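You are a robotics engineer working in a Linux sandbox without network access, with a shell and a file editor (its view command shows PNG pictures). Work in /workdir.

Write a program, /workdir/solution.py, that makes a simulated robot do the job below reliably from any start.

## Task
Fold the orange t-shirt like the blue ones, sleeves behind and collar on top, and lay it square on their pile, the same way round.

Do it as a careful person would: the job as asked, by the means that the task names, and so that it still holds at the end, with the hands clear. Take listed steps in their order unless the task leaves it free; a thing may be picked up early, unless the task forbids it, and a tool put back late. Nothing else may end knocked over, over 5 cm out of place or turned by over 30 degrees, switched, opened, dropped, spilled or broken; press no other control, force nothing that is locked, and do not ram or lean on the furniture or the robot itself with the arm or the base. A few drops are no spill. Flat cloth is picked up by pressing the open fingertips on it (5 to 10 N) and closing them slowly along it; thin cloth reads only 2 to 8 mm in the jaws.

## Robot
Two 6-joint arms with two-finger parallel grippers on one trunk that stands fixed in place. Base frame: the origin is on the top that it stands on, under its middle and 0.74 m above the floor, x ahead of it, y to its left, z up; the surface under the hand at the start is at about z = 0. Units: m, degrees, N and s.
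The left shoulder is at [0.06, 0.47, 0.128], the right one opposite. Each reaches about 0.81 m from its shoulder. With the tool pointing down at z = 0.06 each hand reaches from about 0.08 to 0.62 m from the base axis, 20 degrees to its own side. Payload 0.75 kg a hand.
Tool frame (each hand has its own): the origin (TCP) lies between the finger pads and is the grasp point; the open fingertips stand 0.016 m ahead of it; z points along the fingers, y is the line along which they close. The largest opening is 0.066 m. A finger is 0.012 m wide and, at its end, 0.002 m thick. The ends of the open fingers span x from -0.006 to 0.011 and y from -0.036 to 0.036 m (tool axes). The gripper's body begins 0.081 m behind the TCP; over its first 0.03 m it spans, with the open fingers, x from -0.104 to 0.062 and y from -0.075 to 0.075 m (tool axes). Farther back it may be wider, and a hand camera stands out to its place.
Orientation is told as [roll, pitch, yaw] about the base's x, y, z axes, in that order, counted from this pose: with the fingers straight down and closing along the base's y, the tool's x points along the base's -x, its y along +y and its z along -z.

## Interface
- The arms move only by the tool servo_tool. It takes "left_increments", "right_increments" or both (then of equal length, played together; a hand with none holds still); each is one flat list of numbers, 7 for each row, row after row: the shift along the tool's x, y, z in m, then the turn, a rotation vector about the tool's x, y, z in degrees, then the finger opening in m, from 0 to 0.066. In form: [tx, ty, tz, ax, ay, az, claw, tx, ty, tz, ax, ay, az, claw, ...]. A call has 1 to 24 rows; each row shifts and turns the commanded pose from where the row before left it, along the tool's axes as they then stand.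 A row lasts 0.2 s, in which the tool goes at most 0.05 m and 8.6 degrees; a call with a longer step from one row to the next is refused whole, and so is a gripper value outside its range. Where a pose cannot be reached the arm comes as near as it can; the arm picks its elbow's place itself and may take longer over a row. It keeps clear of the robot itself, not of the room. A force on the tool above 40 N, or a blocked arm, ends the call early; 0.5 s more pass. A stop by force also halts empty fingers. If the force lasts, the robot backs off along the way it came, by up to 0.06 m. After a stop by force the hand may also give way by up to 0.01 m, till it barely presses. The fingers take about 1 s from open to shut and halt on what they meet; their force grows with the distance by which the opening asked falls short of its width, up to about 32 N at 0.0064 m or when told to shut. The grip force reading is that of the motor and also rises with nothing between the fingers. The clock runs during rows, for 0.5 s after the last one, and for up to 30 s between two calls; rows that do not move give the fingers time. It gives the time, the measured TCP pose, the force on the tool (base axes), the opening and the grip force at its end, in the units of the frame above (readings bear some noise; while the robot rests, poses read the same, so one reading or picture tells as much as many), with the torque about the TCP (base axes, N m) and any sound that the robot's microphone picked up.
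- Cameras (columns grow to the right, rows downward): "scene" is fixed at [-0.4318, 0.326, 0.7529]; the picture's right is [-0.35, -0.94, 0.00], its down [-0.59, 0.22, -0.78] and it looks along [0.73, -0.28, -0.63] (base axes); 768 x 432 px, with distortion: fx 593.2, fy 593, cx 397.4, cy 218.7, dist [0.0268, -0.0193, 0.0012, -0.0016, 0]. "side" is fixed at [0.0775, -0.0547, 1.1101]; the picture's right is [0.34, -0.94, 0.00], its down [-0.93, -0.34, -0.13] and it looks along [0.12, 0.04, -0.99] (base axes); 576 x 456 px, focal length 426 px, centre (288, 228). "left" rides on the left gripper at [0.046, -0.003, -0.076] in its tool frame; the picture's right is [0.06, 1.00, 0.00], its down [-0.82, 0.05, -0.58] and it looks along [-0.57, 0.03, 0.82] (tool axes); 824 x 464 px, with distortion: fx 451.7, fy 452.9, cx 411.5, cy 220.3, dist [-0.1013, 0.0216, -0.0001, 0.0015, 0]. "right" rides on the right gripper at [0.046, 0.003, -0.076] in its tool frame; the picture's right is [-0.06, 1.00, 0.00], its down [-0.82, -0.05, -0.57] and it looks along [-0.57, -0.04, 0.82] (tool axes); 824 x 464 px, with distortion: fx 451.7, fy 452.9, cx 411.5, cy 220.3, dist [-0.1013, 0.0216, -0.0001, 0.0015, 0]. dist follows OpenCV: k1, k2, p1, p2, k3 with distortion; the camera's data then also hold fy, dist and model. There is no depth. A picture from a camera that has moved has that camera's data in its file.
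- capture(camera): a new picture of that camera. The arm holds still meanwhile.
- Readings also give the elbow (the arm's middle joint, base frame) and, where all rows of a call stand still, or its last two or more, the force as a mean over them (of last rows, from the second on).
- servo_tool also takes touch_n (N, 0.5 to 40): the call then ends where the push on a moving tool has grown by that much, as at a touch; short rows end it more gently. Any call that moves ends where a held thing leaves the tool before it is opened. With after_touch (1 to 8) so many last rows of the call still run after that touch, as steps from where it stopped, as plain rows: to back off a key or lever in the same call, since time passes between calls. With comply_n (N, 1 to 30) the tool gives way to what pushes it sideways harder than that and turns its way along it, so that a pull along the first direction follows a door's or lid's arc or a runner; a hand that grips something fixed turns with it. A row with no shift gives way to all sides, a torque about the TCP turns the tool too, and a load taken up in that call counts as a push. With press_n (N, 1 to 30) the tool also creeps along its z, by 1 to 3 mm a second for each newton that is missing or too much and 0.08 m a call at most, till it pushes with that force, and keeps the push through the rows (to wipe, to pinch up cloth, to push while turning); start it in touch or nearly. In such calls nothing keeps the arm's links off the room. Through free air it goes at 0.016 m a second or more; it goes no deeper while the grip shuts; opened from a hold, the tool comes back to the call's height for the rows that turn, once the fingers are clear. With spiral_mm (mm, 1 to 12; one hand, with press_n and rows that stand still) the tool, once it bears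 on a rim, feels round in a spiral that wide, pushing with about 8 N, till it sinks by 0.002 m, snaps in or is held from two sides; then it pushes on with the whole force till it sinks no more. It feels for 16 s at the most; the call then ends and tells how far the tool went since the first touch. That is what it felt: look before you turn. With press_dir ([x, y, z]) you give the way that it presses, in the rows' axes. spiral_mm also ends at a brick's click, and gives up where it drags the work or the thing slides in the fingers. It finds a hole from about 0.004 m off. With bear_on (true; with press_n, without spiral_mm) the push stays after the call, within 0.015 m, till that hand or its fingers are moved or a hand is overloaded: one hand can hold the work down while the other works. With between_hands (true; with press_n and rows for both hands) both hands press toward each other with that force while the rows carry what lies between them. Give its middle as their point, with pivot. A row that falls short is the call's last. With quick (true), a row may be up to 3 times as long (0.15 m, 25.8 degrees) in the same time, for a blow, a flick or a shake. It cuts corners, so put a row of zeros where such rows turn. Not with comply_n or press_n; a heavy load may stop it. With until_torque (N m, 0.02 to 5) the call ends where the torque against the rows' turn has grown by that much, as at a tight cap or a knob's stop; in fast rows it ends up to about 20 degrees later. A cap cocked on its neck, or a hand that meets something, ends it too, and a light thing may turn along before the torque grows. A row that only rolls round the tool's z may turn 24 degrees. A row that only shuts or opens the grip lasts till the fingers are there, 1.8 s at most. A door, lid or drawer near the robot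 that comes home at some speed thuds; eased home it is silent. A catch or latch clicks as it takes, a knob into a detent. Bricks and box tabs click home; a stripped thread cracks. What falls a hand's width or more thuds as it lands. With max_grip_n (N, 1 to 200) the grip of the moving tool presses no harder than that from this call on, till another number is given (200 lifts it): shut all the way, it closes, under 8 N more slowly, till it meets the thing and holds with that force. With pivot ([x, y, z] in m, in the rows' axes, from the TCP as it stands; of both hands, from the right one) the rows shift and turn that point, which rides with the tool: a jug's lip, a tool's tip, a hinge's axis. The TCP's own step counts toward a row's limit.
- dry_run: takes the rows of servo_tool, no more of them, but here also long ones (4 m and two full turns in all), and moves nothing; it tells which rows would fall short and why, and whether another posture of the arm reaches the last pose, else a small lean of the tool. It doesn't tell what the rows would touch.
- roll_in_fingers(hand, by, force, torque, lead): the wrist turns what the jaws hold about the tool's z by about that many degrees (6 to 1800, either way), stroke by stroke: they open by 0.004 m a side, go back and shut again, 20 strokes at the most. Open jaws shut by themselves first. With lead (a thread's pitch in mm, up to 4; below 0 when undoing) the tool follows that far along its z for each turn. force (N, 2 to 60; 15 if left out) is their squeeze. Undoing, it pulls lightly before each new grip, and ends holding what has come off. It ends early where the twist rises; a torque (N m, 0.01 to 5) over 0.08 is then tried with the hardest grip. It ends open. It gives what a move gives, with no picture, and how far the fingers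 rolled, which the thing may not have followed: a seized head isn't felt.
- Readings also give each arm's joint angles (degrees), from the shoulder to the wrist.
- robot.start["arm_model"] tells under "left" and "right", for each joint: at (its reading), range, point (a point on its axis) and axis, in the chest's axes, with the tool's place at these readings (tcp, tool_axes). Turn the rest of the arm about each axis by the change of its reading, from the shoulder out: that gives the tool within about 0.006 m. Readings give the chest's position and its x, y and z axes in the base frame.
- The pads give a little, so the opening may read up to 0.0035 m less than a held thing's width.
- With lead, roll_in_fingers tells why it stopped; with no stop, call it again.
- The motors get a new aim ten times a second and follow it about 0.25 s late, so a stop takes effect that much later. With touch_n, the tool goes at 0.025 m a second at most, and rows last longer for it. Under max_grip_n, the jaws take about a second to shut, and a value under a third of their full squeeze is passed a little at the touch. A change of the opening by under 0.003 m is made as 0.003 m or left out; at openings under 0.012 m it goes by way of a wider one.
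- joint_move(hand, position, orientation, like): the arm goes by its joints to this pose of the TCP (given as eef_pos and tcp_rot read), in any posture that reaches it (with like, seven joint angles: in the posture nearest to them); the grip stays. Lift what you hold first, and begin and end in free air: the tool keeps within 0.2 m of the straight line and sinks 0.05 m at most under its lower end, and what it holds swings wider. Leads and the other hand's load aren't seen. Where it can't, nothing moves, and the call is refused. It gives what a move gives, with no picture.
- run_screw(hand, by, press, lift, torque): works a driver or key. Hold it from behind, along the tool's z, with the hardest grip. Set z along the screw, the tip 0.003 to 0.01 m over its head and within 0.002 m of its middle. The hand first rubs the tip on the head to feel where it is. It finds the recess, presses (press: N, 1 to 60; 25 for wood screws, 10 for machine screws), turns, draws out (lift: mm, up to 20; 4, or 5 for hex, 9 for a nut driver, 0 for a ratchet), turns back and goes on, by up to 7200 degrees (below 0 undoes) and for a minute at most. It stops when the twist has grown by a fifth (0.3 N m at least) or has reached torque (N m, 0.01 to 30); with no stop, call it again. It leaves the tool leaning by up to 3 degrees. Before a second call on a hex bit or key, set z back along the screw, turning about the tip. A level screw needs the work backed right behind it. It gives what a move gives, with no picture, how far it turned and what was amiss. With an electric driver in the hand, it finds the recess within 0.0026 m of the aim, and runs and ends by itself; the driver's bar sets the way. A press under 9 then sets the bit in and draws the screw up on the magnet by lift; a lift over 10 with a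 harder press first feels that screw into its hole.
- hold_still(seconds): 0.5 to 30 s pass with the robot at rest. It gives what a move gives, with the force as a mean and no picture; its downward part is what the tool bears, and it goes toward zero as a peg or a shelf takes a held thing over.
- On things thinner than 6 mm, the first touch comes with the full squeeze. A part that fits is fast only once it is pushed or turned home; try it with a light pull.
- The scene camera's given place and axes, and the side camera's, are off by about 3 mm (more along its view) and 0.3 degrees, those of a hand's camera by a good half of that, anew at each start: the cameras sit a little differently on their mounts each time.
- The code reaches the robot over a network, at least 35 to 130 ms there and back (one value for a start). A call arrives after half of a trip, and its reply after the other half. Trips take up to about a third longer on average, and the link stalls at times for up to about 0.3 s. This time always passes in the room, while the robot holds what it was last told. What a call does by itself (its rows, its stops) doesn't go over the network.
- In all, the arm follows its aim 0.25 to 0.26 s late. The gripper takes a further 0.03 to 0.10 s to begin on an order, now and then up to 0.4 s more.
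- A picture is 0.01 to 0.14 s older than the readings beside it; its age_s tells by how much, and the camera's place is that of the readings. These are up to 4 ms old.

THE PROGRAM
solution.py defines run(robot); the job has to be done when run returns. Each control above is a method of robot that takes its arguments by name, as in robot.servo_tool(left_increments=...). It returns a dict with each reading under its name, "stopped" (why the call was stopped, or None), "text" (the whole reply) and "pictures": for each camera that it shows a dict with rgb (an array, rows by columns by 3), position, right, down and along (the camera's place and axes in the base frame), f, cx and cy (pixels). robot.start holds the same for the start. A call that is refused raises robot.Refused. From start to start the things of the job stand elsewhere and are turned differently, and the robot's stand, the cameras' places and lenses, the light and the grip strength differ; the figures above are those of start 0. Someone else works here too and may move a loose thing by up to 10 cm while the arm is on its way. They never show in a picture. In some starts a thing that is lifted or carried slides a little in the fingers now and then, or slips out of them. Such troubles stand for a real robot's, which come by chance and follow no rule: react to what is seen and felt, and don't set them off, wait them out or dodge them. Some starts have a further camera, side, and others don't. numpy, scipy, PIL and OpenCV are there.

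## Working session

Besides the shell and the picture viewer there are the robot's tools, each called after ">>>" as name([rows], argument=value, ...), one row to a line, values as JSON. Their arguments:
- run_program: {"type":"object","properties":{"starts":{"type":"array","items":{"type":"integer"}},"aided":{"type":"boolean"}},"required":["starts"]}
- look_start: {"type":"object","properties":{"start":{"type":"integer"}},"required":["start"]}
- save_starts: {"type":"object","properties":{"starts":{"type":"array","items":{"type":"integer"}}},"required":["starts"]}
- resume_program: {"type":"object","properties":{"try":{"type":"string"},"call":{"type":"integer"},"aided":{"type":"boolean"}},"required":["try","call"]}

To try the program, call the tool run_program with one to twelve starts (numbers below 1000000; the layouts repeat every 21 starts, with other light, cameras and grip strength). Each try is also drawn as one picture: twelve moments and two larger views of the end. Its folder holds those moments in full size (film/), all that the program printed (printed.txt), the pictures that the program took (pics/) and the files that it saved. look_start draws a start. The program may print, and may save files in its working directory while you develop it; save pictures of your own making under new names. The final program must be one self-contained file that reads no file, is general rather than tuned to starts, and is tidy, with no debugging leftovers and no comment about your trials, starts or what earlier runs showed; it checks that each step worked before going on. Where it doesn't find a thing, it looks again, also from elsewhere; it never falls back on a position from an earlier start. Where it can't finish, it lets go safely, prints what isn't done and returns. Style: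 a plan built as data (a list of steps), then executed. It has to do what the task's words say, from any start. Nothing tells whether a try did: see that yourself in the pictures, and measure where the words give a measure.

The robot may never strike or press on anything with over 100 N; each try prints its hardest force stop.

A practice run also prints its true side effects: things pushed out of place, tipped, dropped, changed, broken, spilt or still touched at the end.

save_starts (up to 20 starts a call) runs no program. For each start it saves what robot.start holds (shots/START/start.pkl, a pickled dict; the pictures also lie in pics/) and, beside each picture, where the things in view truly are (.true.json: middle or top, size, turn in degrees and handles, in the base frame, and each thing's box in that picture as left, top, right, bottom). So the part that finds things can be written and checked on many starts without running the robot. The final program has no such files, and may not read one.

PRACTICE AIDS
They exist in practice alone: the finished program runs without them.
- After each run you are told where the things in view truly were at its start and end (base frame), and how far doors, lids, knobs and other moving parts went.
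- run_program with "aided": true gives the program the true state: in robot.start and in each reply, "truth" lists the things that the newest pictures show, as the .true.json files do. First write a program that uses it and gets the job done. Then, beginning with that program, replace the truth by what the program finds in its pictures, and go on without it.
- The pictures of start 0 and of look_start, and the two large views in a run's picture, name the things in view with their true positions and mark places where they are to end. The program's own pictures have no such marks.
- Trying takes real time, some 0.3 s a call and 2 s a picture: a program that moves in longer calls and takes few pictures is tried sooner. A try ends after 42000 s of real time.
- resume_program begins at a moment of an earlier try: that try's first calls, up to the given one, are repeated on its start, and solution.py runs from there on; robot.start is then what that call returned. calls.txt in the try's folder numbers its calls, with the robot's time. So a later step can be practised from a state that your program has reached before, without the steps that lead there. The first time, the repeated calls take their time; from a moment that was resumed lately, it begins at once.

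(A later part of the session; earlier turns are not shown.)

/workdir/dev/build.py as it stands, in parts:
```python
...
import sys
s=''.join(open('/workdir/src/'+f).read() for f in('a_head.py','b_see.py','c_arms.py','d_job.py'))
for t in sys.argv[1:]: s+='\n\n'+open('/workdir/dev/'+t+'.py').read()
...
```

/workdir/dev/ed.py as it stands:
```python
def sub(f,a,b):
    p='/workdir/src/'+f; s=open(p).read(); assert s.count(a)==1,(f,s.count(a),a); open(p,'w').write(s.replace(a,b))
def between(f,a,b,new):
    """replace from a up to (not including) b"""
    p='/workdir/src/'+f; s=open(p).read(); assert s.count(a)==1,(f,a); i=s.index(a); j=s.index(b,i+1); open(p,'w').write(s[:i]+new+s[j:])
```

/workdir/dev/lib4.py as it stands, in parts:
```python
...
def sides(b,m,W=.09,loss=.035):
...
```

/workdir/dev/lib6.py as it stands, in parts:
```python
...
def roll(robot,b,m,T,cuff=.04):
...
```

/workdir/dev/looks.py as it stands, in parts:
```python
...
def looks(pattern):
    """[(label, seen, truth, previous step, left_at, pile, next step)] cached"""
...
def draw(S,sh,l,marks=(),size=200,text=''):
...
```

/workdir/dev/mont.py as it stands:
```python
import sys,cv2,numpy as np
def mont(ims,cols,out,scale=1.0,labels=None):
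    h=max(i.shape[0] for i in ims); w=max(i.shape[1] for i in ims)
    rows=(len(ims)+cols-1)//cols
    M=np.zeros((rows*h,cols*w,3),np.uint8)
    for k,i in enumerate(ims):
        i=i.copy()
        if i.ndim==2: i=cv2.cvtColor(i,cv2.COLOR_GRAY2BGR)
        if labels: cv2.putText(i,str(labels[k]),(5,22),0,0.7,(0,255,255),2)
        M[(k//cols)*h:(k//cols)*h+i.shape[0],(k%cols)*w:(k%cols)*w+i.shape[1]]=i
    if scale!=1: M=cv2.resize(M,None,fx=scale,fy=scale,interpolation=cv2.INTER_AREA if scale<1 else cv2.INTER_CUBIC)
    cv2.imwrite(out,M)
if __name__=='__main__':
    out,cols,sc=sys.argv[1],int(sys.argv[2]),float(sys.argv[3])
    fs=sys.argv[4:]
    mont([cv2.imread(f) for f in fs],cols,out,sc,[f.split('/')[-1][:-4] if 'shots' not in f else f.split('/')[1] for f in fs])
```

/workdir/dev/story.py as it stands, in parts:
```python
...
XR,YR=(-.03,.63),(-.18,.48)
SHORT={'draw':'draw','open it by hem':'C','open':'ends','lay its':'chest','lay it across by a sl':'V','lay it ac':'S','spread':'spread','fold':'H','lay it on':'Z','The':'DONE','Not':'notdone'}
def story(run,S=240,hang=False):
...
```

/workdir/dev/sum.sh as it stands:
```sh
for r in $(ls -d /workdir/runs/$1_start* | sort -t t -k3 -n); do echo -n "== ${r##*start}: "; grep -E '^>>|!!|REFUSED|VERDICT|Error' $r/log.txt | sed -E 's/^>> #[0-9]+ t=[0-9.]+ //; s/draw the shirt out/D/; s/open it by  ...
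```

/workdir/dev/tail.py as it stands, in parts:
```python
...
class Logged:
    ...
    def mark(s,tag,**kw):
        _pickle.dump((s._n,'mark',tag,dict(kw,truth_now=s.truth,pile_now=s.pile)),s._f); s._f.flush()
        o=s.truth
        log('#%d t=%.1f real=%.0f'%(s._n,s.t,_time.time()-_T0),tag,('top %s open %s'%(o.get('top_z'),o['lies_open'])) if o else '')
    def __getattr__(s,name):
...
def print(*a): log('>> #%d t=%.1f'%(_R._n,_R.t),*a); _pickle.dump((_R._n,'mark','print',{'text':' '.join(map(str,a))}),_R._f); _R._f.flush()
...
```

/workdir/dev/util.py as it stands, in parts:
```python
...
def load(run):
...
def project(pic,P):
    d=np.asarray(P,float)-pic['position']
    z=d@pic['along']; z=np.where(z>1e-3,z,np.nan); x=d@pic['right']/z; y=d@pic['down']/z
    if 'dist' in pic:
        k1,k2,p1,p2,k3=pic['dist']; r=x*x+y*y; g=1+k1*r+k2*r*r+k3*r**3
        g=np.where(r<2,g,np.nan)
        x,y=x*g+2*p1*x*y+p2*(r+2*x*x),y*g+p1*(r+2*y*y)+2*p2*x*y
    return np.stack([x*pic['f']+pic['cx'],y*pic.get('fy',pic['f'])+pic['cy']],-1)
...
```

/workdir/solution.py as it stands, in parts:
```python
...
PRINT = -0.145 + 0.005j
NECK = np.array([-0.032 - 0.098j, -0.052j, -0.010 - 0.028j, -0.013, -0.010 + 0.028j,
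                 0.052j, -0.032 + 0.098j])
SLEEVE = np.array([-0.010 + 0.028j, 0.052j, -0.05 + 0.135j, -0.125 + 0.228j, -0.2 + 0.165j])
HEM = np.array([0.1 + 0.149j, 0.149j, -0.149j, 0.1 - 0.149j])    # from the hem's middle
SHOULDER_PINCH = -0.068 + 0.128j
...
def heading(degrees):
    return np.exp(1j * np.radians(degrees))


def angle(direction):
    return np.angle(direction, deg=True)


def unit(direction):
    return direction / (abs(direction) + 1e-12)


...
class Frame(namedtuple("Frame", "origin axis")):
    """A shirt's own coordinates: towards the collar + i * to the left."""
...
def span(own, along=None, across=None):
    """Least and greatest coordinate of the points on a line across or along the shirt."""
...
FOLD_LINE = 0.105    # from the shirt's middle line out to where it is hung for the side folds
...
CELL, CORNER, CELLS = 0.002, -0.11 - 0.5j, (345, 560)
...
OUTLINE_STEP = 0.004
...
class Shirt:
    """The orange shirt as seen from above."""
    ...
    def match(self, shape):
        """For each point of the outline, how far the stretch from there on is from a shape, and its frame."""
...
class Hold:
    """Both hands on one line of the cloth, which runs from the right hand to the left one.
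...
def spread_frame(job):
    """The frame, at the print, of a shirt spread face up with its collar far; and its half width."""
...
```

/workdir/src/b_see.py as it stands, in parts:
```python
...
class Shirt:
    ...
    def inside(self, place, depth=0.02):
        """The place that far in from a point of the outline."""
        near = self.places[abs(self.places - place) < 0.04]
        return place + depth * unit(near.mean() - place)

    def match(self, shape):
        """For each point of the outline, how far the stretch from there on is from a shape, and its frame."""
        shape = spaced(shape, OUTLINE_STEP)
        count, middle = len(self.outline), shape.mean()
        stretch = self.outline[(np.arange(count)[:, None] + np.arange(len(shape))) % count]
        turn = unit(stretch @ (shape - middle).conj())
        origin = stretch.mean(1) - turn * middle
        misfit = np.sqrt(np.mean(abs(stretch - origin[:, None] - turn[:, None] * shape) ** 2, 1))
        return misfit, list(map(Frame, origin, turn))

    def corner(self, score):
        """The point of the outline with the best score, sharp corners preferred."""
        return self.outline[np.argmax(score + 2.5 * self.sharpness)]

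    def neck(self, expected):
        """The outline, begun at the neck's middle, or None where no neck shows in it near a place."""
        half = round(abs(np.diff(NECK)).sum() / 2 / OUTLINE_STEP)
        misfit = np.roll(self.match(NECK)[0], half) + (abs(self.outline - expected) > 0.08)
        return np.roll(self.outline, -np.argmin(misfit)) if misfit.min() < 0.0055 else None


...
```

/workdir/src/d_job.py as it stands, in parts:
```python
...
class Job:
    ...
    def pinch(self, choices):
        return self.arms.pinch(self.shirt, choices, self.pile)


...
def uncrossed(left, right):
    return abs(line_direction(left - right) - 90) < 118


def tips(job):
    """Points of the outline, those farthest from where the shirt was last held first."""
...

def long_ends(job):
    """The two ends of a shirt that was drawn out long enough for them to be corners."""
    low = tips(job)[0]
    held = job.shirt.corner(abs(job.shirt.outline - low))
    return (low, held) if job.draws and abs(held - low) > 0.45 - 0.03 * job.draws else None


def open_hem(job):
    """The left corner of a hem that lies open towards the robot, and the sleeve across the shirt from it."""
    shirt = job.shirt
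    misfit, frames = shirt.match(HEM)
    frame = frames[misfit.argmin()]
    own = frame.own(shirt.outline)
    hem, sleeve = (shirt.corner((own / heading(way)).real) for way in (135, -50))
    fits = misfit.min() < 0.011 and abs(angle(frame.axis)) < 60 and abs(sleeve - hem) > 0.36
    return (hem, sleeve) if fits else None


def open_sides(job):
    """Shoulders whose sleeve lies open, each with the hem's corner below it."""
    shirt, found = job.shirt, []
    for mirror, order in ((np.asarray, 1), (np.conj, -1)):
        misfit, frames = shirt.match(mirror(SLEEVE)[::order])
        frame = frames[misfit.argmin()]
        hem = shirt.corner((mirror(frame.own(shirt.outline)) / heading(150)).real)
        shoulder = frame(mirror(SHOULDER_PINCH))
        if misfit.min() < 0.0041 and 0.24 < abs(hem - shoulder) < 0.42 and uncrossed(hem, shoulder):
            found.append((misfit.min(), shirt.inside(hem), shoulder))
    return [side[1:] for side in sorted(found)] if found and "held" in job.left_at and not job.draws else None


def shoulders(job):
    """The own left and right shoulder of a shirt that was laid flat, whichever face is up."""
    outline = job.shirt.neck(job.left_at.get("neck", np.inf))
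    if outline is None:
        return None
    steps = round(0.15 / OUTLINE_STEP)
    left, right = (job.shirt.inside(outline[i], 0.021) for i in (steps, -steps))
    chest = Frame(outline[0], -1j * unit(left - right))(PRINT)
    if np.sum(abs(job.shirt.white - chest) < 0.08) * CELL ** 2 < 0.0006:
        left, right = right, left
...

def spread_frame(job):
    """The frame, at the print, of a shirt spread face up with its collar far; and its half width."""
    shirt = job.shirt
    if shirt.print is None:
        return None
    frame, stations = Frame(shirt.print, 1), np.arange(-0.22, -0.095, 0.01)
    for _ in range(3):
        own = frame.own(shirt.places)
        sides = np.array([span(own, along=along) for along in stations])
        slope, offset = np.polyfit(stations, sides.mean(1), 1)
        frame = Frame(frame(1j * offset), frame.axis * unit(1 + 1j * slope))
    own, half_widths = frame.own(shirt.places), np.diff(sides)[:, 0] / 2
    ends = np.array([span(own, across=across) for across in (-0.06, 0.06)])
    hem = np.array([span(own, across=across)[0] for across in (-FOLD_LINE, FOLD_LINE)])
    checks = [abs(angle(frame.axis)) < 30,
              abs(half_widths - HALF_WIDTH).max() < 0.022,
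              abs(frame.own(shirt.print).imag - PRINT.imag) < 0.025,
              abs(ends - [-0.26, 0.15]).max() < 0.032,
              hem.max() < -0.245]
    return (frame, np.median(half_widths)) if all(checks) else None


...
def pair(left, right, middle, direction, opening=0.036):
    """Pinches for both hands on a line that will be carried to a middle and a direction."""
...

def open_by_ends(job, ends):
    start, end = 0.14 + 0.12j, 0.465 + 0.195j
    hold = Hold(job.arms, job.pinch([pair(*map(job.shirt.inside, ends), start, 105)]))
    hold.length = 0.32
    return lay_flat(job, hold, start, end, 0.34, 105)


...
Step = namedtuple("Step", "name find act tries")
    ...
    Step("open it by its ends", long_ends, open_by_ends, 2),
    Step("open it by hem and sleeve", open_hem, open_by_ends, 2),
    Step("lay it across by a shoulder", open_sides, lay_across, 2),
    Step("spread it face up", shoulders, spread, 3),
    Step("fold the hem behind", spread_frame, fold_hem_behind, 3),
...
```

View /workdir/view/b.png

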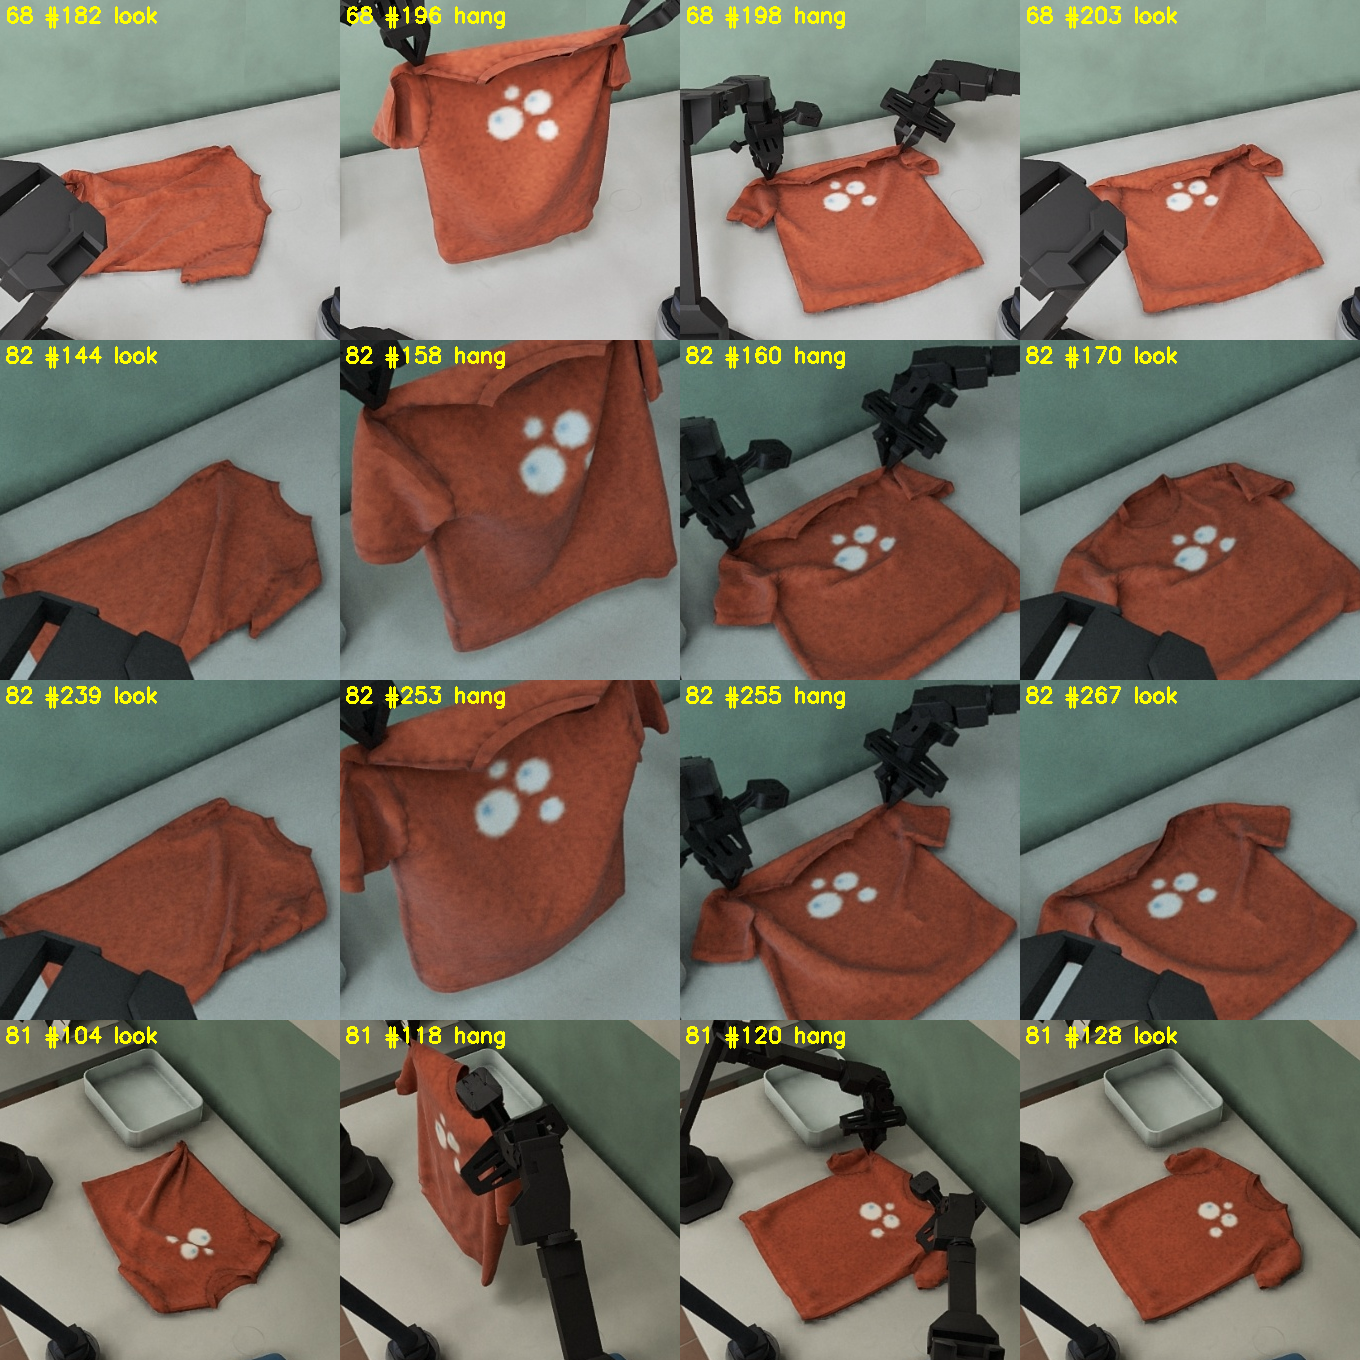

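```bash
cd /workdir/dev; cat > t18.py <<'EOF'
from looks import *
import solution as S, types
from solution import *
ims=[]
for l in looks(sys.argv[1])+(looks(sys.argv[2]) if len(sys.argv)>2 else []):
    if not l['prev'].startswith('spread'): continue
    t=l['truth']; shirt=S.Shirt(l['seen']/100.); s='%-8s open %.2f white %.4f'%(l['label'],t['lies_open'],len(shirt.white)*CELL**2)
    half=round(abs(np.diff(NECK)).sum()/2/OUTLINE_STEP); mis=np.roll(shirt.match(NECK)[0],half); d=abs(shirt.outline-l['left_at'].get('neck',9))
    s+=' neck %.1f d %.0f (true d %.0f)'%(1000*mis[d<.12].min(),1000*d[d<.12][mis[d<.12].argmin()],1000*abs(complex(*t['neck'][:2])-l['left_at'].get('neck',9)))
    if shirt.print is not None:
        frame, stations = Frame(shirt.print, 1), np.arange(-0.22, -0.095, 0.01)
        for _ in range(3):
            own = frame.own(shirt.places); sides = np.array([span(own, along=along) for along in stations]); slope, offset = np.polyfit(stations, sides.mean(1), 1); frame = Frame(frame(1j * offset), frame.axis * unit(1 + 1j * slope))
        own, hw = frame.own(shirt.places), np.diff(sides)[:, 0] / 2
        ends = np.array([span(own, across=across) for across in (-0.06, 0.06)]); hem = np.array([span(own, across=across)[0] for across in (-FOLD_LINE, FOLD_LINE)])
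        s+=' ax %3.0f hw %.3f-%.3f pr %.3f ends %s hem %s'%(angle(frame.axis),hw.min(),hw.max(),frame.own(shirt.print).imag,np.round(ends.ravel()*1000),np.round(hem*1000))
    print(s,'H' if spread_frame(types.SimpleNamespace(shirt=shirt)) else '',l['next'][:5]); ims.append(draw(S,shirt,l))
mont(ims,8,'/workdir/view/b.png')
EOF
python3 t18.py '052*' '038*'
```

```text
64#163   open 0.85 white 0.0040 neck 2.4 d 6 (true d 7) ax   1 hw 0.157-0.160 pr -0.007 ends [-272.  154. -274.  154.] hem [-271. -274.] H fold 
66#145   open 0.89 white 0.0042 neck 3.5 d 120 (true d 13) ax  -3 hw 0.151-0.156 pr 0.016 ends [-266.  140. -269.  138.] hem [-260. -274.] H fold 
68#85    open 0.70 white 0.0038 neck 6.3 d 73 (true d 48) ax  -0 hw 0.131-0.146 pr -0.001 ends [-263.   93. -276.   90.] hem [-239. -279.]  lay i
68#203   open 0.79 white 0.0042 neck 6.7 d 118 (true d 101) ax   4 hw 0.154-0.155 pr 0.004 ends [-255.   95. -249.  102.] hem [-253. -240.]  lay i
75#104   open 0.87 white 0.0041 neck 2.4 d 10 (true d 5) ax  -2 hw 0.157-0.159 pr -0.004 ends [-269.  139. -275.  142.] hem [-265. -274.] H fold 
77#86    open 0.71 white 0.0025 neck 2.2 d 48 (true d 50)  sprea
77#107   open 0.66 white 0.0039 neck 5.6 d 116 (true d 72) ax  11 hw 0.128-0.154 pr 0.013 ends [-256.   60. -294.   64.] hem [-229. -302.]  draw 
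81#128   open 0.91 white 0.0040 neck 3.1 d 14 (true d 14) ax  -1 hw 0.153-0.158 pr 0.007 ends [-271.  145. -271.  153.] hem [-268. -266.] H fold 
82#170   open 0.84 white 0.0040 neck 3.9 d 96 (true d 4) ax  -0 hw 0.150-0.158 pr -0.003 ends [-248.  162. -242.  148.] hem [-254. -238.]  draw 
82#267   open 0.83 white 0.0042 neck 6.6 d 115 (true d 65) ax  -3 hw 0.150-0.158 pr 0.013 ends [-249.  136. -254.  122.] hem [-243. -252.]  Not d
33#87    open 0.79 white 0.0038 neck 8.0 d 119 (true d 88) ax   5 hw 0.155-0.158 pr -0.004 ends [-271.   92. -267.   99.] hem [-269. -265.]  lay i
34#144   open 0.90 white 0.0039 neck 2.1 d 13 (true d 15) ax  -2 hw 0.153-0.158 pr 0.007 ends [-270.  150. -271.  153.] hem [-264. -276.] H fold 
36#120   open 0.87 white 0.0041 neck 4.1 d 22 (true d 24) ax  -3 hw 0.151-0.153 pr 0.012 ends [-271.  143. -270.  137.] hem [-267. -274.] H fold 
37#121   open 0.77 white 0.0041 neck 6.6 d 103 (true d 62) ax  -1 hw 0.132-0.140 pr 0.004 ends [-245.  138. -244.  128.] hem [-238. -235.]  fold 
38#173   open 0.88 white 0.0043 neck 3.2 d 12 (true d 13) ax  -2 hw 0.150-0.158 pr 0.010 ends [-268.  145. -265.  151.] hem [-250. -272.] H fold 
39#181   open 0.86 white 0.0041 neck 4.2 d 104 (true d 17) ax   3 hw 0.151-0.157 pr 0.008 ends [-266.  151. -259.  152.] hem [-262. -251.] H fold 
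40#180   open 0.85 white 0.0037 neck 2.9 d 11 (true d 14) ax  -1 hw 0.152-0.156 pr 0.007 ends [-270.  145. -266.  146.] hem [-266. -267.] H fold 
47#119   open 0.89 white 0.0042 neck 2.9 d 5 (true d 3) ax   0 hw 0.156-0.158 pr 0.002 ends [-272.  152. -268.  142.] hem [-272. -265.] H fold 
49#180   open 0.78 white 0.0036 neck 5.6 d 113 (true d 92) ax   0 hw 0.153-0.157 pr 0.016 ends [-261.   87. -261.   95.] hem [-259. -261.]  lay i
```

View /workdir/view/b.png

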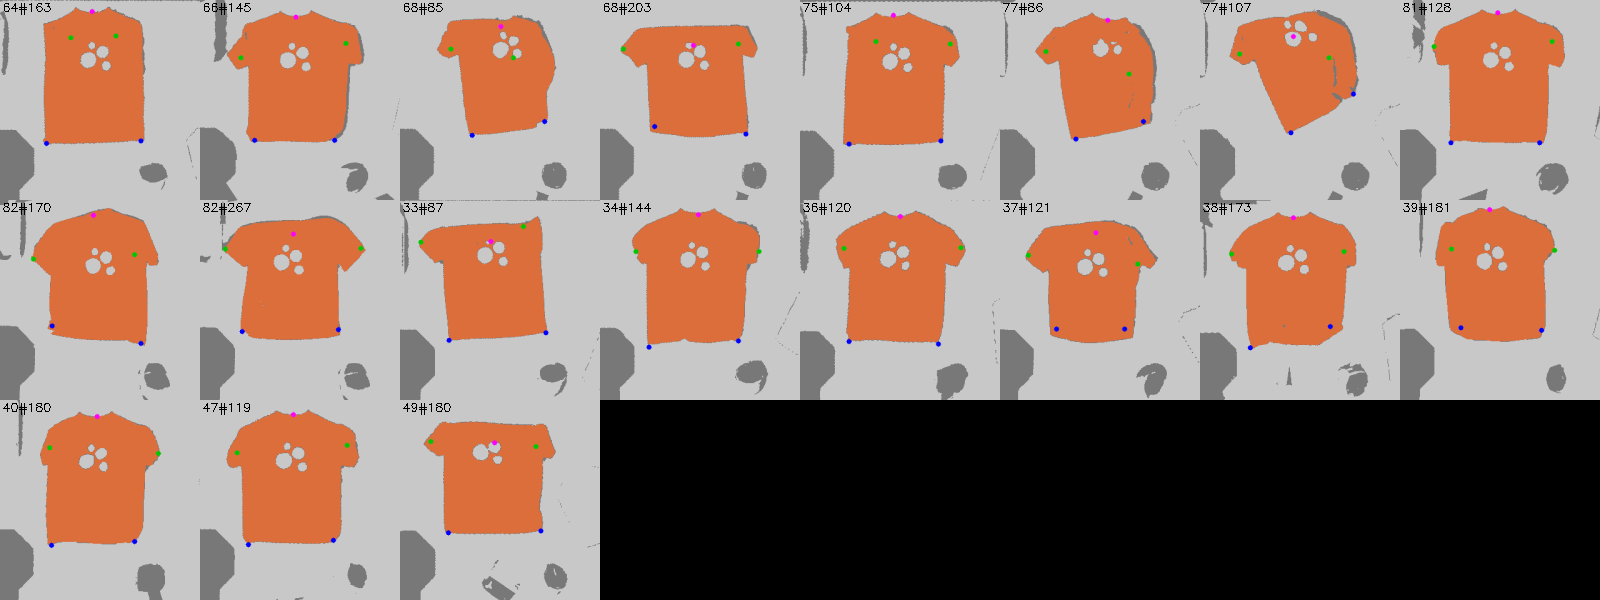

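```bash
cd /workdir/dev; cat > /tmp/e4.py <<'EOF'
import sys; sys.path.insert(0,'/workdir/dev')
from ed import *
between('d_job.py','def long_ends(job):','def spread_frame(job):','''def long_ends(job):
    """The two ends of a shirt that was drawn out long enough for them to be corners."""
    low = tips(job)[0]
    held = job.shirt.corner(abs(job.shirt.outline - low))
    return [(low, held)] if job.draws and abs(held - low) > 0.45 - 0.03 * job.draws else None


def diagonals(job):
    """Each corner of an open hem with the sleeve across from it; first the pair that ends face up."""
    shirt = job.shirt
    misfit, frame = shirt.best_match(HEM)
    found = [(shirt.extreme(frame, left), shirt.extreme(frame, right)) for left, right in ((50, -135), (135, -50))]
    found = [ends for ends in found if abs(ends[0] - ends[1]) > 0.36 and uncrossed(*ends)]
    if len(shirt.white) * CELL ** 2 > 0.0006:
        found.reverse()
    return found if found and misfit < 0.012 and not job.draws else None


def open_sides(job):
    """Shoulders whose sleeve lies open, each with the hem's corner below it."""
    shirt, found = job.shirt, []
    hem_misfit, hem = shirt.best_match(HEM)
    for mirror, order in ((np.asarray, 1), (np.conj, -1)):
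        misfit, frame = shirt.best_match(mirror(SLEEVE)[::order])
        corner, shoulder = shirt.extreme(frame, angle(mirror(heading(150)))), frame(mirror(SHOULDER_PINCH))
        is_hem = hem_misfit < 0.01 and abs(hem(HEM[1:3]) - frame(mirror(SLEEVE[3]))).min() < 0.07
        if misfit < 0.0046 and not is_hem and 0.24 < abs(corner - shoulder) < 0.42 and uncrossed(corner, shoulder):
            found.append((misfit, shirt.inside(corner), shoulder))
    return [side[1:] for side in sorted(found)] if found and "held" in job.left_at and not job.draws else None


def chest(job):
    """The frame at the neck of a shirt that was laid flat, its two shoulders, and whether it is face up."""
    outline = job.shirt.neck(job.left_at.get("neck", np.inf))
    if outline is None:
        return None, None, None
    steps = round(0.15 / OUTLINE_STEP)
    left, right = (job.shirt.inside(outline[i], 0.021) for i in (steps, -steps))
    frame = Frame(outline[0], -1j * unit(left - right))
    return frame, (left, right), np.sum(abs(job.shirt.white - frame(PRINT)) < 0.08) * CELL ** 2 > 0.0006


def side_to_turn(job):
    """The side by which a shirt that lies face down turns over when it is laid across."""
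    frame, both, face_up = chest(job)
    if frame is None or face_up:
        return None
    side = job.shirt.inside(job.shirt.extreme(frame, -150)), both[1]
    return [side] if 0.24 < abs(side[0] - side[1]) < 0.42 and uncrossed(*side) else None


def shoulders(job):
    """The left and right shoulder of a shirt that was laid flat, face up."""
    _, both, face_up = chest(job)
    return both if face_up and abs(both[0] - both[1]) > 0.19 and uncrossed(*both) else None


''')
sub('d_job.py','''def open_by_ends(job, ends):
    start, end = 0.14 + 0.12j, 0.465 + 0.195j
    hold = Hold(job.arms, job.pinch([pair(*map(job.shirt.inside, ends), start, 105)]))''','''def open_by_ends(job, choices):
    start, end = 0.14 + 0.12j, 0.465 + 0.195j
    hold = Hold(job.arms, job.pinch(pair(*map(job.shirt.inside, ends), start, 105) for ends in choices))''')
sub('d_job.py','''    Step("open it by hem and sleeve", open_hem, open_by_ends, 2),
    Step("lay it across by a shoulder", open_sides, lay_across, 2),
''','''    Step("open it by hem and sleeve", diagonals, open_by_ends, 2),
    Step("lay it across by a shoulder", open_sides, lay_across, 2),
    Step("turn it over", side_to_turn, lay_across, 2),
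''')
sub('b_see.py','''        return misfit, list(map(Frame, origin, turn))

''','''        return misfit, list(map(Frame, origin, turn))

    def best_match(self, shape):
        misfit, frames = self.match(shape)
        return misfit.min(), frames[misfit.argmin()]

''')
sub('b_see.py','''    def neck(self, expected):''','''    def extreme(self, frame, direction):
        """The corner that lies farthest in a direction of a frame."""
        return self.corner((frame.own(self.outline) / heading(direction)).real)

    def neck(self, expected):''')
EOF
python3 /tmp/e4.py; cd /workdir; sed -i 's#s/spread it face up/P/;#s/spread it face up/P/; s/turn it over/F/;#' dev/sum.sh; sed -i "s/'spread':'spread'/'spread':'spread','turn':'F'/" dev/story.py
python3 dev/build.py; cat > dev/t16.py <<'EOF'
from looks import *
import solution as S, types
for l in sum([looks(a) for a in sys.argv[1:]],[]):
    if not l['prev'].startswith(('open','lay it ac','spread','!','turn')): continue
    t=l['truth']; sh=S.Shirt(l['seen']/100.); C=np.array([c[0]+1j*c[1] for c in t['own_corners']])
    job=types.SimpleNamespace(shirt=sh,left_at=l.get('left_at',{}),draws=0,missed=[])
    s='%-7s %-6s'%(l['label'],l['prev'][:6]); nm=lambda r:','.join('%s%d'%('hhss'[abs(C-p).argmin()],1000*abs(C-p).min()) for p in r)
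    for k,f in (('C',S.diagonals),('S',S.open_sides),('F',S.side_to_turn)):
        r=f(job)
        if r: s+=' %s(%s)'%(k,nm(r[0]))
    if S.shoulders(job): s+=' P'
    if S.spread_frame(job): s+=' H'
    print(s,end=' | ')
EOF
cd dev; python3 t16.py '052*' '038*'; cd ..; python3 dev/build.py tail rs
```

```text
64#81   open i | 64#119  open i S(h11,s105) | 64#140  lay it C(h8,s86) P | 64#163  spread C(h9,s86) P H | 66#42   open i C(s6,h8) | 66#53   !lay i C(s5,h8) | 66#63   !lay i C(s6,h7) | 66#100  open i C(h151,h22) S(h22,h42) | 66#124  lay it P | 66#145  spread C(h10,s55) P H | 67#45   open i C(s7,h5) | 67#69   lay it C(h12,s130) | 67#92   lay it | 67#132  open i | 67#172  open i | 67#229  open i | 68#43   open i C(s6,h13) | 68#64   lay it C(h12,s161) P | 68#85   spread S(s21,h104) | 68#105  lay it | 68#159  open i S(h18,s113) | 68#182  lay it F(h17,s47) | 68#203  spread C(h19,s58) | 68#225  lay it C(h19,s76) F(h22,s58) | 70#42   open i C(s7,h20) | 70#64   lay it | 70#100  open i | 70#135  open i | 70#187  open i | 72#42   open i C(s5,h8) | 72#63   lay it C(h11,s144) | 72#86   lay it S(h14,s111) | 72#154  open i | 72#191  open i | 74#38   open i C(s11,h19) | 74#59   lay it C(h10,s147) | 74#95   open i | 74#134  open i C(s12,h7) | 74#155  lay it C(h12,s192) | 74#191  open i | 75#62   open i S(h17,s105) | 75#83   lay it C(h17,s67) P | 75#104  spread C(h13,s28) P H | 75#183  !draw  | 75#243  open i C(s7,h12) | 77#45   open i C(s9,h5) | 77#66   lay it C(h14,s150) P | 77#86   spread S(s10,h95) P | 77#107  spread | 77#143  open i | 77#177  open i | 77#211  open i S(h19,s109) | 81#43   open i C(s2,h9) | 81#81   open i S(h6,h44) | 81#104  lay it C(h2,s88) P | 81#128  spread C(h4,s36) P H | 82#51   open i | 82#92   open i C(h14,s14) | 82#118  lay it C(h27,s216) S(h11,s100)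 | 82#144  lay it C(h22,s78) F(h26,s64) | 82#170  spread C(h12,s107) | 82#212  open i S(h3,h67) | 82#239  lay it C(h14,s69) F(h23,s53) | 82#267  spread C(h10,s12) | 83#122  open i C(s10,s6) | 83#162  open i S(h8,s102) | 83#200  open i | 33#44   open i S(h21,h81) | 33#65   lay it | 33#87   spread C(h5,s55) | 33#107  lay it | 33#129  lay it C(s13,h73) S(s14,h20) | 33#185  open i | 33#224  open i | 34#42   open i C(s6,h11) | 34#65   lay it | 34#101  open i S(h19,h102) | 34#123  lay it C(h8,s86) P | 34#144  spread C(h13,s65) P H | 35#44   open i C(s13,h10) | 35#64   lay it | 35#103  open i C(s18,h10) | 35#124  lay it | 35#127  !lay i | 35#130  !lay i | 35#166  open i C(s25,h8) | 35#186  lay it F(s172,h79) | 36#40   open i C(s13,h10) | 36#79   open i S(h17,h51) | 36#100  lay it P | 36#120  spread C(h6,s15) P H | 36#218  open i | 37#41   open i C(s8,h12) | 37#79   open i S(h15,s115) | 37#100  lay it C(h6,s15) S(h21,s112) F(h22,s118) | 37#121  spread | 37#220  open i | 38#52   open i C(s10,h4) | 38#78   lay it | 38#121  open i S(h19,s106) | 38#147  lay it C(h12,s77) P | 38#173  spread C(h10,s80) P H | 39#41   open i C(s16,h7) | 39#65   lay it F(s153,h75) | 39#102  open i C(s7,h7) | 39#139  open i S(h17,s111) | 39#160  lay it C(h10,s57) F(h24,s87) | 39#181  spread C(h33,s70) P H | 40#43   open i C(s9,h7) | 40#64   lay it | 40#101  open i C(s15,h2) | 40#135  open i S(h24,s109) | 40#159  lay it C(h5,s79) P | 40#180  spread C(h10,s90) P H | 41#43   open i C(s16,h4) | 41#67   lay it | 41#73   !lay i | 41#79   !lay i | 41#127  open i C(s129,h26) | 41#161  open i | 42#43   open i C(s6,h6) | 42#64   lay it | 42#92   !!!!!l | 42#132  open i C(s5,h5) | 42#152  lay it S(s26,h26) | 42#172  lay it | 42#212  open i S(h22,h88) | 42#233  lay it P | 47#41   open i C(s9,h6) | 47#78   open i S(h18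,h61) | 47#100  lay it P | 47#119  spread C(h5,s45) P H | 47#215  open i | 49#44   open i | 49#64   lay it F(s164,h71) | 49#102  open i C(h8,s52) | 49#137  open i S(h15,s108) | 49#159  lay it C(h3,s94) F(h21,s82) | 49#180  spread C(h8,s73) | 49#200  lay it F(s10,h47) | 49#203  !sprea F(s10,h47) | 
```

>>> resume_program(try="052_start72", call=40, aided=true)

```text
start 72: the program ran to its end; ended at 140 s after 63 calls; force stops 0; side effects: none; picture: runs/053_start72/film.png
truly, at the start (base frame, m): orange t-shirt middle [0.23, 0.156, 0.028], its own corners (two of the hem, then the upper outer ends) [[0.181, 0.14, 0.002], [0.218, 0.189, 0.002], [0.187, 0.22, 0.01], [0.224, 0.088, 0.001]], the middle of its top edge [0.292, 0.158, 0.016], 20% lying open; folded blue t-shirt middle [0.192, -0.201, 0.031], turned -108.0 degrees; folded blue t-shirt middle [0.19, -0.196, 0.01], turned -111.0 degrees
truly, at the end (base frame, m): orange t-shirt middle [0.337, 0.179, 0.005], its own corners (two of the hem, then the upper outer ends) [[0.119, 0.336, 0.015], [0.146, 0.082, 0.001], [0.453, 0.001, 0.002], [0.423, 0.389, 0.002]], the middle of its top edge [0.528, 0.171, 0.002], 90% lying open; shallow washing basket middle [0.48, 0.65, 0.03], turned -90.0 degrees; folded blue t-shirt middle [0.192, -0.201, 0.031], turned -108.0 degrees
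```

```bash
cd /workdir; bash dev/sum.sh 053; python3 dev/story.py view/a.png 5 300 053_start72h
```

```text
== 72: C S P t=140.3 real=806
```

View /workdir/view/a.png

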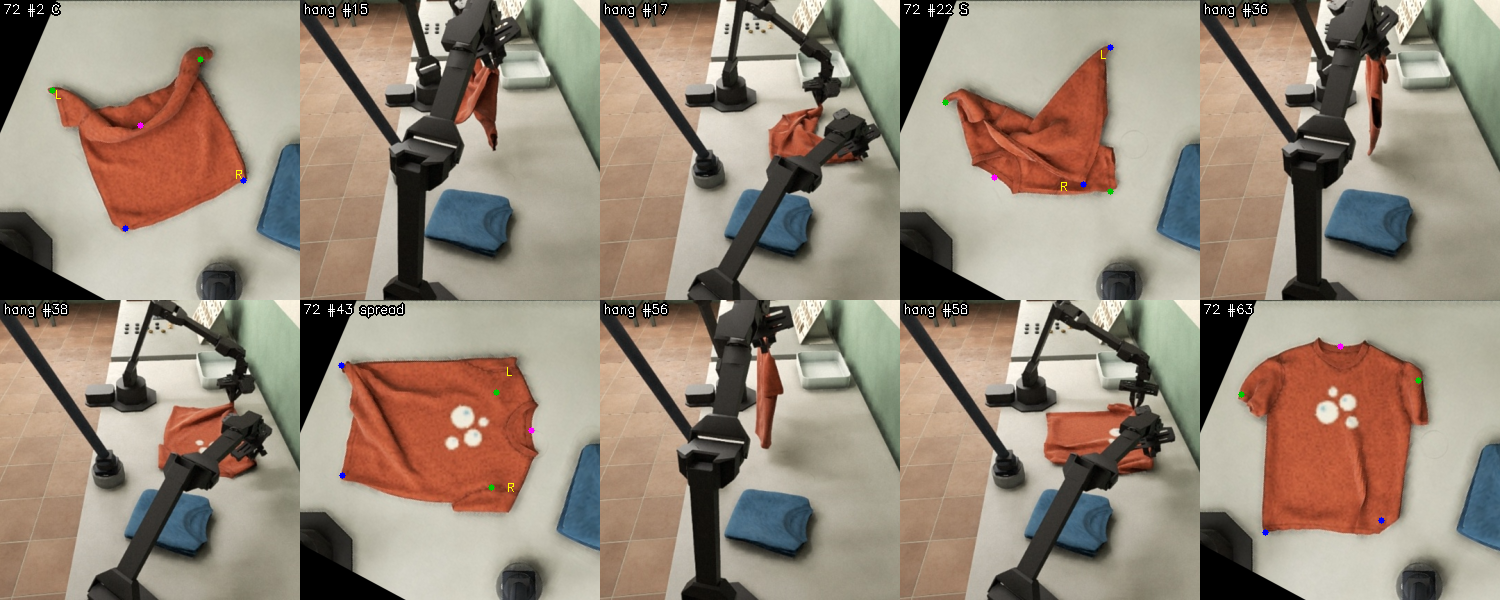

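```bash
cd /workdir/dev; cat > t19.py <<'EOF'
from util import *
import glob
ims=[];lab=[]
for run in sum([sorted(glob.glob('/workdir/runs/'+a)) for a in sys.argv[2:]],[]):
    z=False; last={}; rd=None; k=0
    for n,name,kw,d in load(run):
        if name!='mark':
            last.update(d.get('pictures') or {})
            if 'left_eef_pos' in d: rd=d
            if d.get('truth'): tr=d['truth']
            continue
        if kw=='print': z=d['text'].startswith('lay it on'); k=0
        if z and kw=='hang':
            t=d['truth_now']; p=d['pile_now']; o=complex(*p['centre'][:2]); ax=np.exp(1j*np.radians(p['yaw']+90))
            f=lambda q:'(%4.0f %4.0f %3.0f)'%(1000*((complex(*q[:2])-o)/ax).real,1000*((complex(*q[:2])-o)/ax).imag,1000*(q[2]-.042))
            C=t['own_corners']
            print(run[-11:],k,'L',f(rd['left_eef_pos']),'R',f(rd['right_eef_pos']),'hem',f(C[0]),f(C[1]),'slv',f(C[2]),f(C[3]),'neck',f(t['neck']),rd['left_opening'],rd['right_opening']); k+=1
            pic=last['scene']; u,v=project(pic,[o.real,o.imag+.03,.17]).astype(int); w=130; x0=min(max(u-w,0),768-2*w); y0=min(max(v-w,0),432-2*w)
            ims.append(pic['rgb'][y0:y0+2*w,x0:x0+2*w,::-1].copy()); lab.append(run.split('start')[-1])
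mont(ims,6,sys.argv[1],1,lab)
EOF
python3 t19.py /workdir/view/b.png '052*' '038*'
```

```text
052_start64 0 L ( 209   23 317) R (  70   17 328) hem ( 230    3 266) ( 229   18  78) slv ( 215   23  13) ( 184   41 193) neck ( 287   -6 258) 0.0059 0.0043
052_start64 1 L (  29   90  32) R (-105   79  42) hem (  50   45  11) (  49  -11   5) slv (  65   37   9) ( -10  -10  12) neck ( 103   25   1) 0.0049 0.0043
052_start66 0 L (  46   40 310) R (-101   35 330) hem (  82   30 261) (  86   47  84) slv (  65   -0  12) (   7   31 192) neck ( 123   23 259) 0.005 0.0069
052_start66 1 L (  40   86  37) R (-118   76  37) hem (  73   42   1) (  68  -12   1) slv (  59  -32   0) (  -4  -26  18) neck ( 102   23  10) 0.005 0.0043
052_start75 0 L ( 174  114 315) R (  32  109 328) hem ( 198  117 300) ( 227  139 104) slv ( 204  127  32) ( 151  103 336) neck ( 252  128 285) 0.0066 0.0066
052_start75 1 L (  45   88  36) R (-110   77  46) hem (  54   76  15) (  90   -1   8) slv ( 110   14   0) ( -44   19   1) neck ( 109   58   3) 0.0062 0.0064
052_start81 0 L (  48   46 311) R ( -96   47 330) hem (  74   20 263) (  64   45  76) slv (  31    8   1) (  13   49 200) neck ( 110   20 239) 0.0065 0.0061
052_start81 1 L (  44   89  40) R (-110   86  40) hem (  57   29  13) (  49    6   6) slv (  33   10   0) (  -9   -6  18) neck (  90   -4   1) 0.0046 0.0049
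038_start34 0 L (  64  104 327) R ( -78  107 334) hem ( 111  112 279) ( 127  123 111) slv (  65   71  21) (  18  138 200) neck ( 112   94 278) 0.005 0.0053
038_start34 1 L (  57   90  35) R ( -99   87  38) hem (  87   25   1) ( 114  -27   1) slv (  62   38   1) (  -4  -25  21) neck (  96   28  21) 0.0048 0.0053
038_start36 0 L ( 124  102 325) R ( -24  100 336) hem ( 159  104 282) ( 145  107  85) slv ( 110   42  15) (  74  106 207) neck ( 176   86 260) 0.0041 0.0038
038_start36 1 L (  52   86  23) R (-102   84  39) hem (  84   26   9) (  86   -5   1) slv (  67    8   1) (  -0  -18  26) neck (  97    0   5) 0.004 0.0038
038_start37 0 L ( 184   52 332) R (  13   50 334) hem (  60   92 178) (  46   57  31) slv ( 122   60  -5) ( 130   83 213) neck ( 228   19 233) 0.0048 0.0044
038_start37 1 L (  74   92  22) R (-101   87  39) hem ( -51  -21  29) ( -42   52   1) slv (  72   54   2) (   6  -19  12) neck ( 116   -8   0) 0.0032 0.0044
038_start38 0 L ( 194   97 328) R (  38  101 329) hem ( 235   84 259) ( 231   99  84) slv ( 172   71   8) ( 130  109 181) neck ( 241   72 260) 0.0053 0.0053
038_start38 1 L (  68   96  27) R ( -96   92  49) hem (  88   21   1) (  95   -4   1) slv (  58   53   1) ( -23  -15  20) neck (  97   23   7) 0.0051 0.0051
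038_start39 0 L (  59  113 326) R ( -84  120 332) hem (  93  102 271) (  97  111  85) slv (  53   74   8) (  40  130 209) neck ( 120   91 259) 0.0041 0.0043
038_start39 1 L (  47   95  29) R (-106   94  40) hem (  50   27  15) (  75   24   1) slv (  46   52   1) (  11   33  27) neck ( 107   29  17) 0.0038 0.0043
038_start40 0 L (  71  110 323) R ( -84  104 335) hem (  86   95 261) (  33  155  76) slv (  12   87   0) (  13  121 203) neck ( 105   87 239) 0.0042 0.0049
038_start40 1 L (  50   87  24) R (-107   83  36) hem (  59   22   3) (  18   34  10) slv (   6   60   1) ( -16    5  16) neck (  90   12  24) 0.0042 0.0046
038_start47 0 L (  67  114 327) R ( -92  101 333) hem (-124   82 119) ( -69  128  -2) slv (  77   60   8) (  31  123 201) neck ( 130  107 260) 0.0033 0.0024
038_start47 1 L (  50   89  19) R (-112   82  38) hem (-128    0 -32) ( -89  116 -11) slv (  73   69   0) (  16  -23  11) neck ( 114    9  13) 0.0031 0.0024
```

View /workdir/view/b.png

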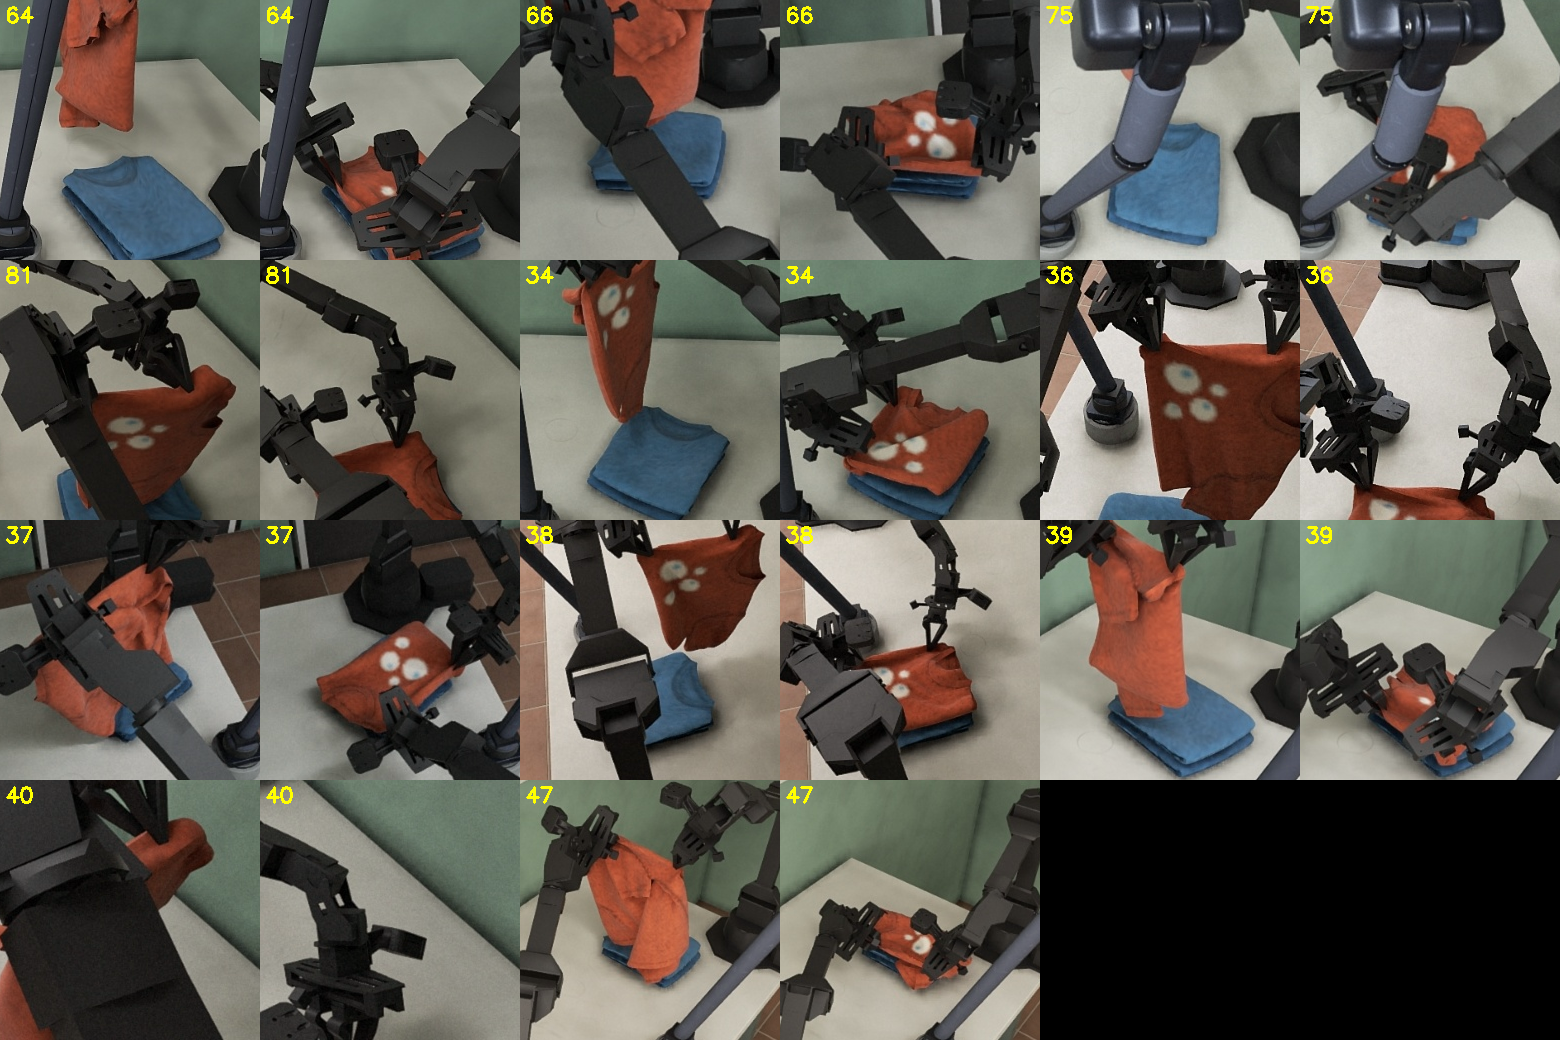

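```bash
cd /workdir/dev; cat zq.py | cut -c1-250; cat zp.py | cut -c1-250; cat > t20.py <<'EOF'
from util import *
ims=[]
for run in sys.argv[2:]:
    last={}
    for n,name,kw,d in load('/workdir/runs/'+run):
        if name!='mark': last.update(d.get('pictures') or {})
    ims.append(last['right']['rgb'][:,120:720,::-1].copy())
mont(ims,3,sys.argv[1],1,sys.argv[2:])
EOF
python3 t20.py /workdir/view/b.png 050_start47 049_start47 048_start47 047_start47 045_start47 043_start47
```

```text
"""zq.py out.png run... : the hang bench's moments and package"""
from pack import *
ims=[];labs=[];pl=(.24,-.265,0)
for run in [x for a in sys.argv[2:] for x in sorted(glob.glob('/workdir/runs/'+a+'*'))]:
    last={}; row=[]; hang=[]; lab=run.split('/')[-1][:3]
    for n,name,kw,d in load(run):
        if name!='mark': last.update(d.get('pictures') or {}); continue
        if kw=='hang': hang.append(crop(last['scene'],[.24,-.25,.1],85))
        if kw=='end':
            t=d['truth_now']; im,m,k,px,u,v=top(last['side'],pl,0,.055,.17,t); cv2.rectangle(im,(px(.0945),px(.1145)),(px(-.0945),px(-.1145)),(0,255,255),1)
            ex=lambda r:(round(1000*k[r].max()),round(1000*k[r].min())) if r.any() else (0,0)
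            print(lab,'top',t.get('top_z'),'open',t['lies_open'],'neck',np.round(1000*(np.array(t['neck'][:2])-pl[:2])),'b',np.array([ex(m[px(a)]) for a in(.08,.04,0,-.04,-.08)]).T.tolist(),'a',np.array([ex(m[:,px(a)]) for a in(.07,.035,0,-.035,-.07)
            row+=[im,crop(last['scene'],[.24,-.265,.05],70)]
        if kw=='close': row.append(cv2.resize(last['right']['rgb'][:,170:654,::-1],(S,S),interpolation=cv2.INTER_AREA))
    hang=([hang[0]*0]*3+hang)[-3:]; ims+=hang+row; labs+=[lab]+['']*5
mont(ims,6,sys.argv[1],1,labs)
"""zp.py out.png run... : the bench's packages from the side camera, the scene camera and the hand's"""
from pack import *
ims=[];labs=[]
for run in [x for a in sys.argv[2:] for x in sorted(glob.glob('/workdir/runs/'+a+'*'))]:
    r=pack(run,False); last={}
    for n,name,kw,d in load(run):
        if name!='mark': last.update(d.get('pictures') or {})
        elif kw=='look': p=d['pile_now']
        elif kw=='close': c=last['right']['rgb'][...,::-1]; c=cv2.resize(c[:,150:614+60][::-1,::-1],(S,S),interpolation=cv2.INTER_AREA)
    ims+=[r[-2][1],r[-1][1],c]; labs+=[run.split('/')[-1][:3],'','']
mont(ims,6,sys.argv[1],1,labs)Traceback (most recent call last):
  File "/workdir/dev/t20.py", line 7, in <module>
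    ims.append(last['right']['rgb'][:,120:720,::-1].copy())
               ~~~~^^^^^^^^^
KeyError: 'right'
```

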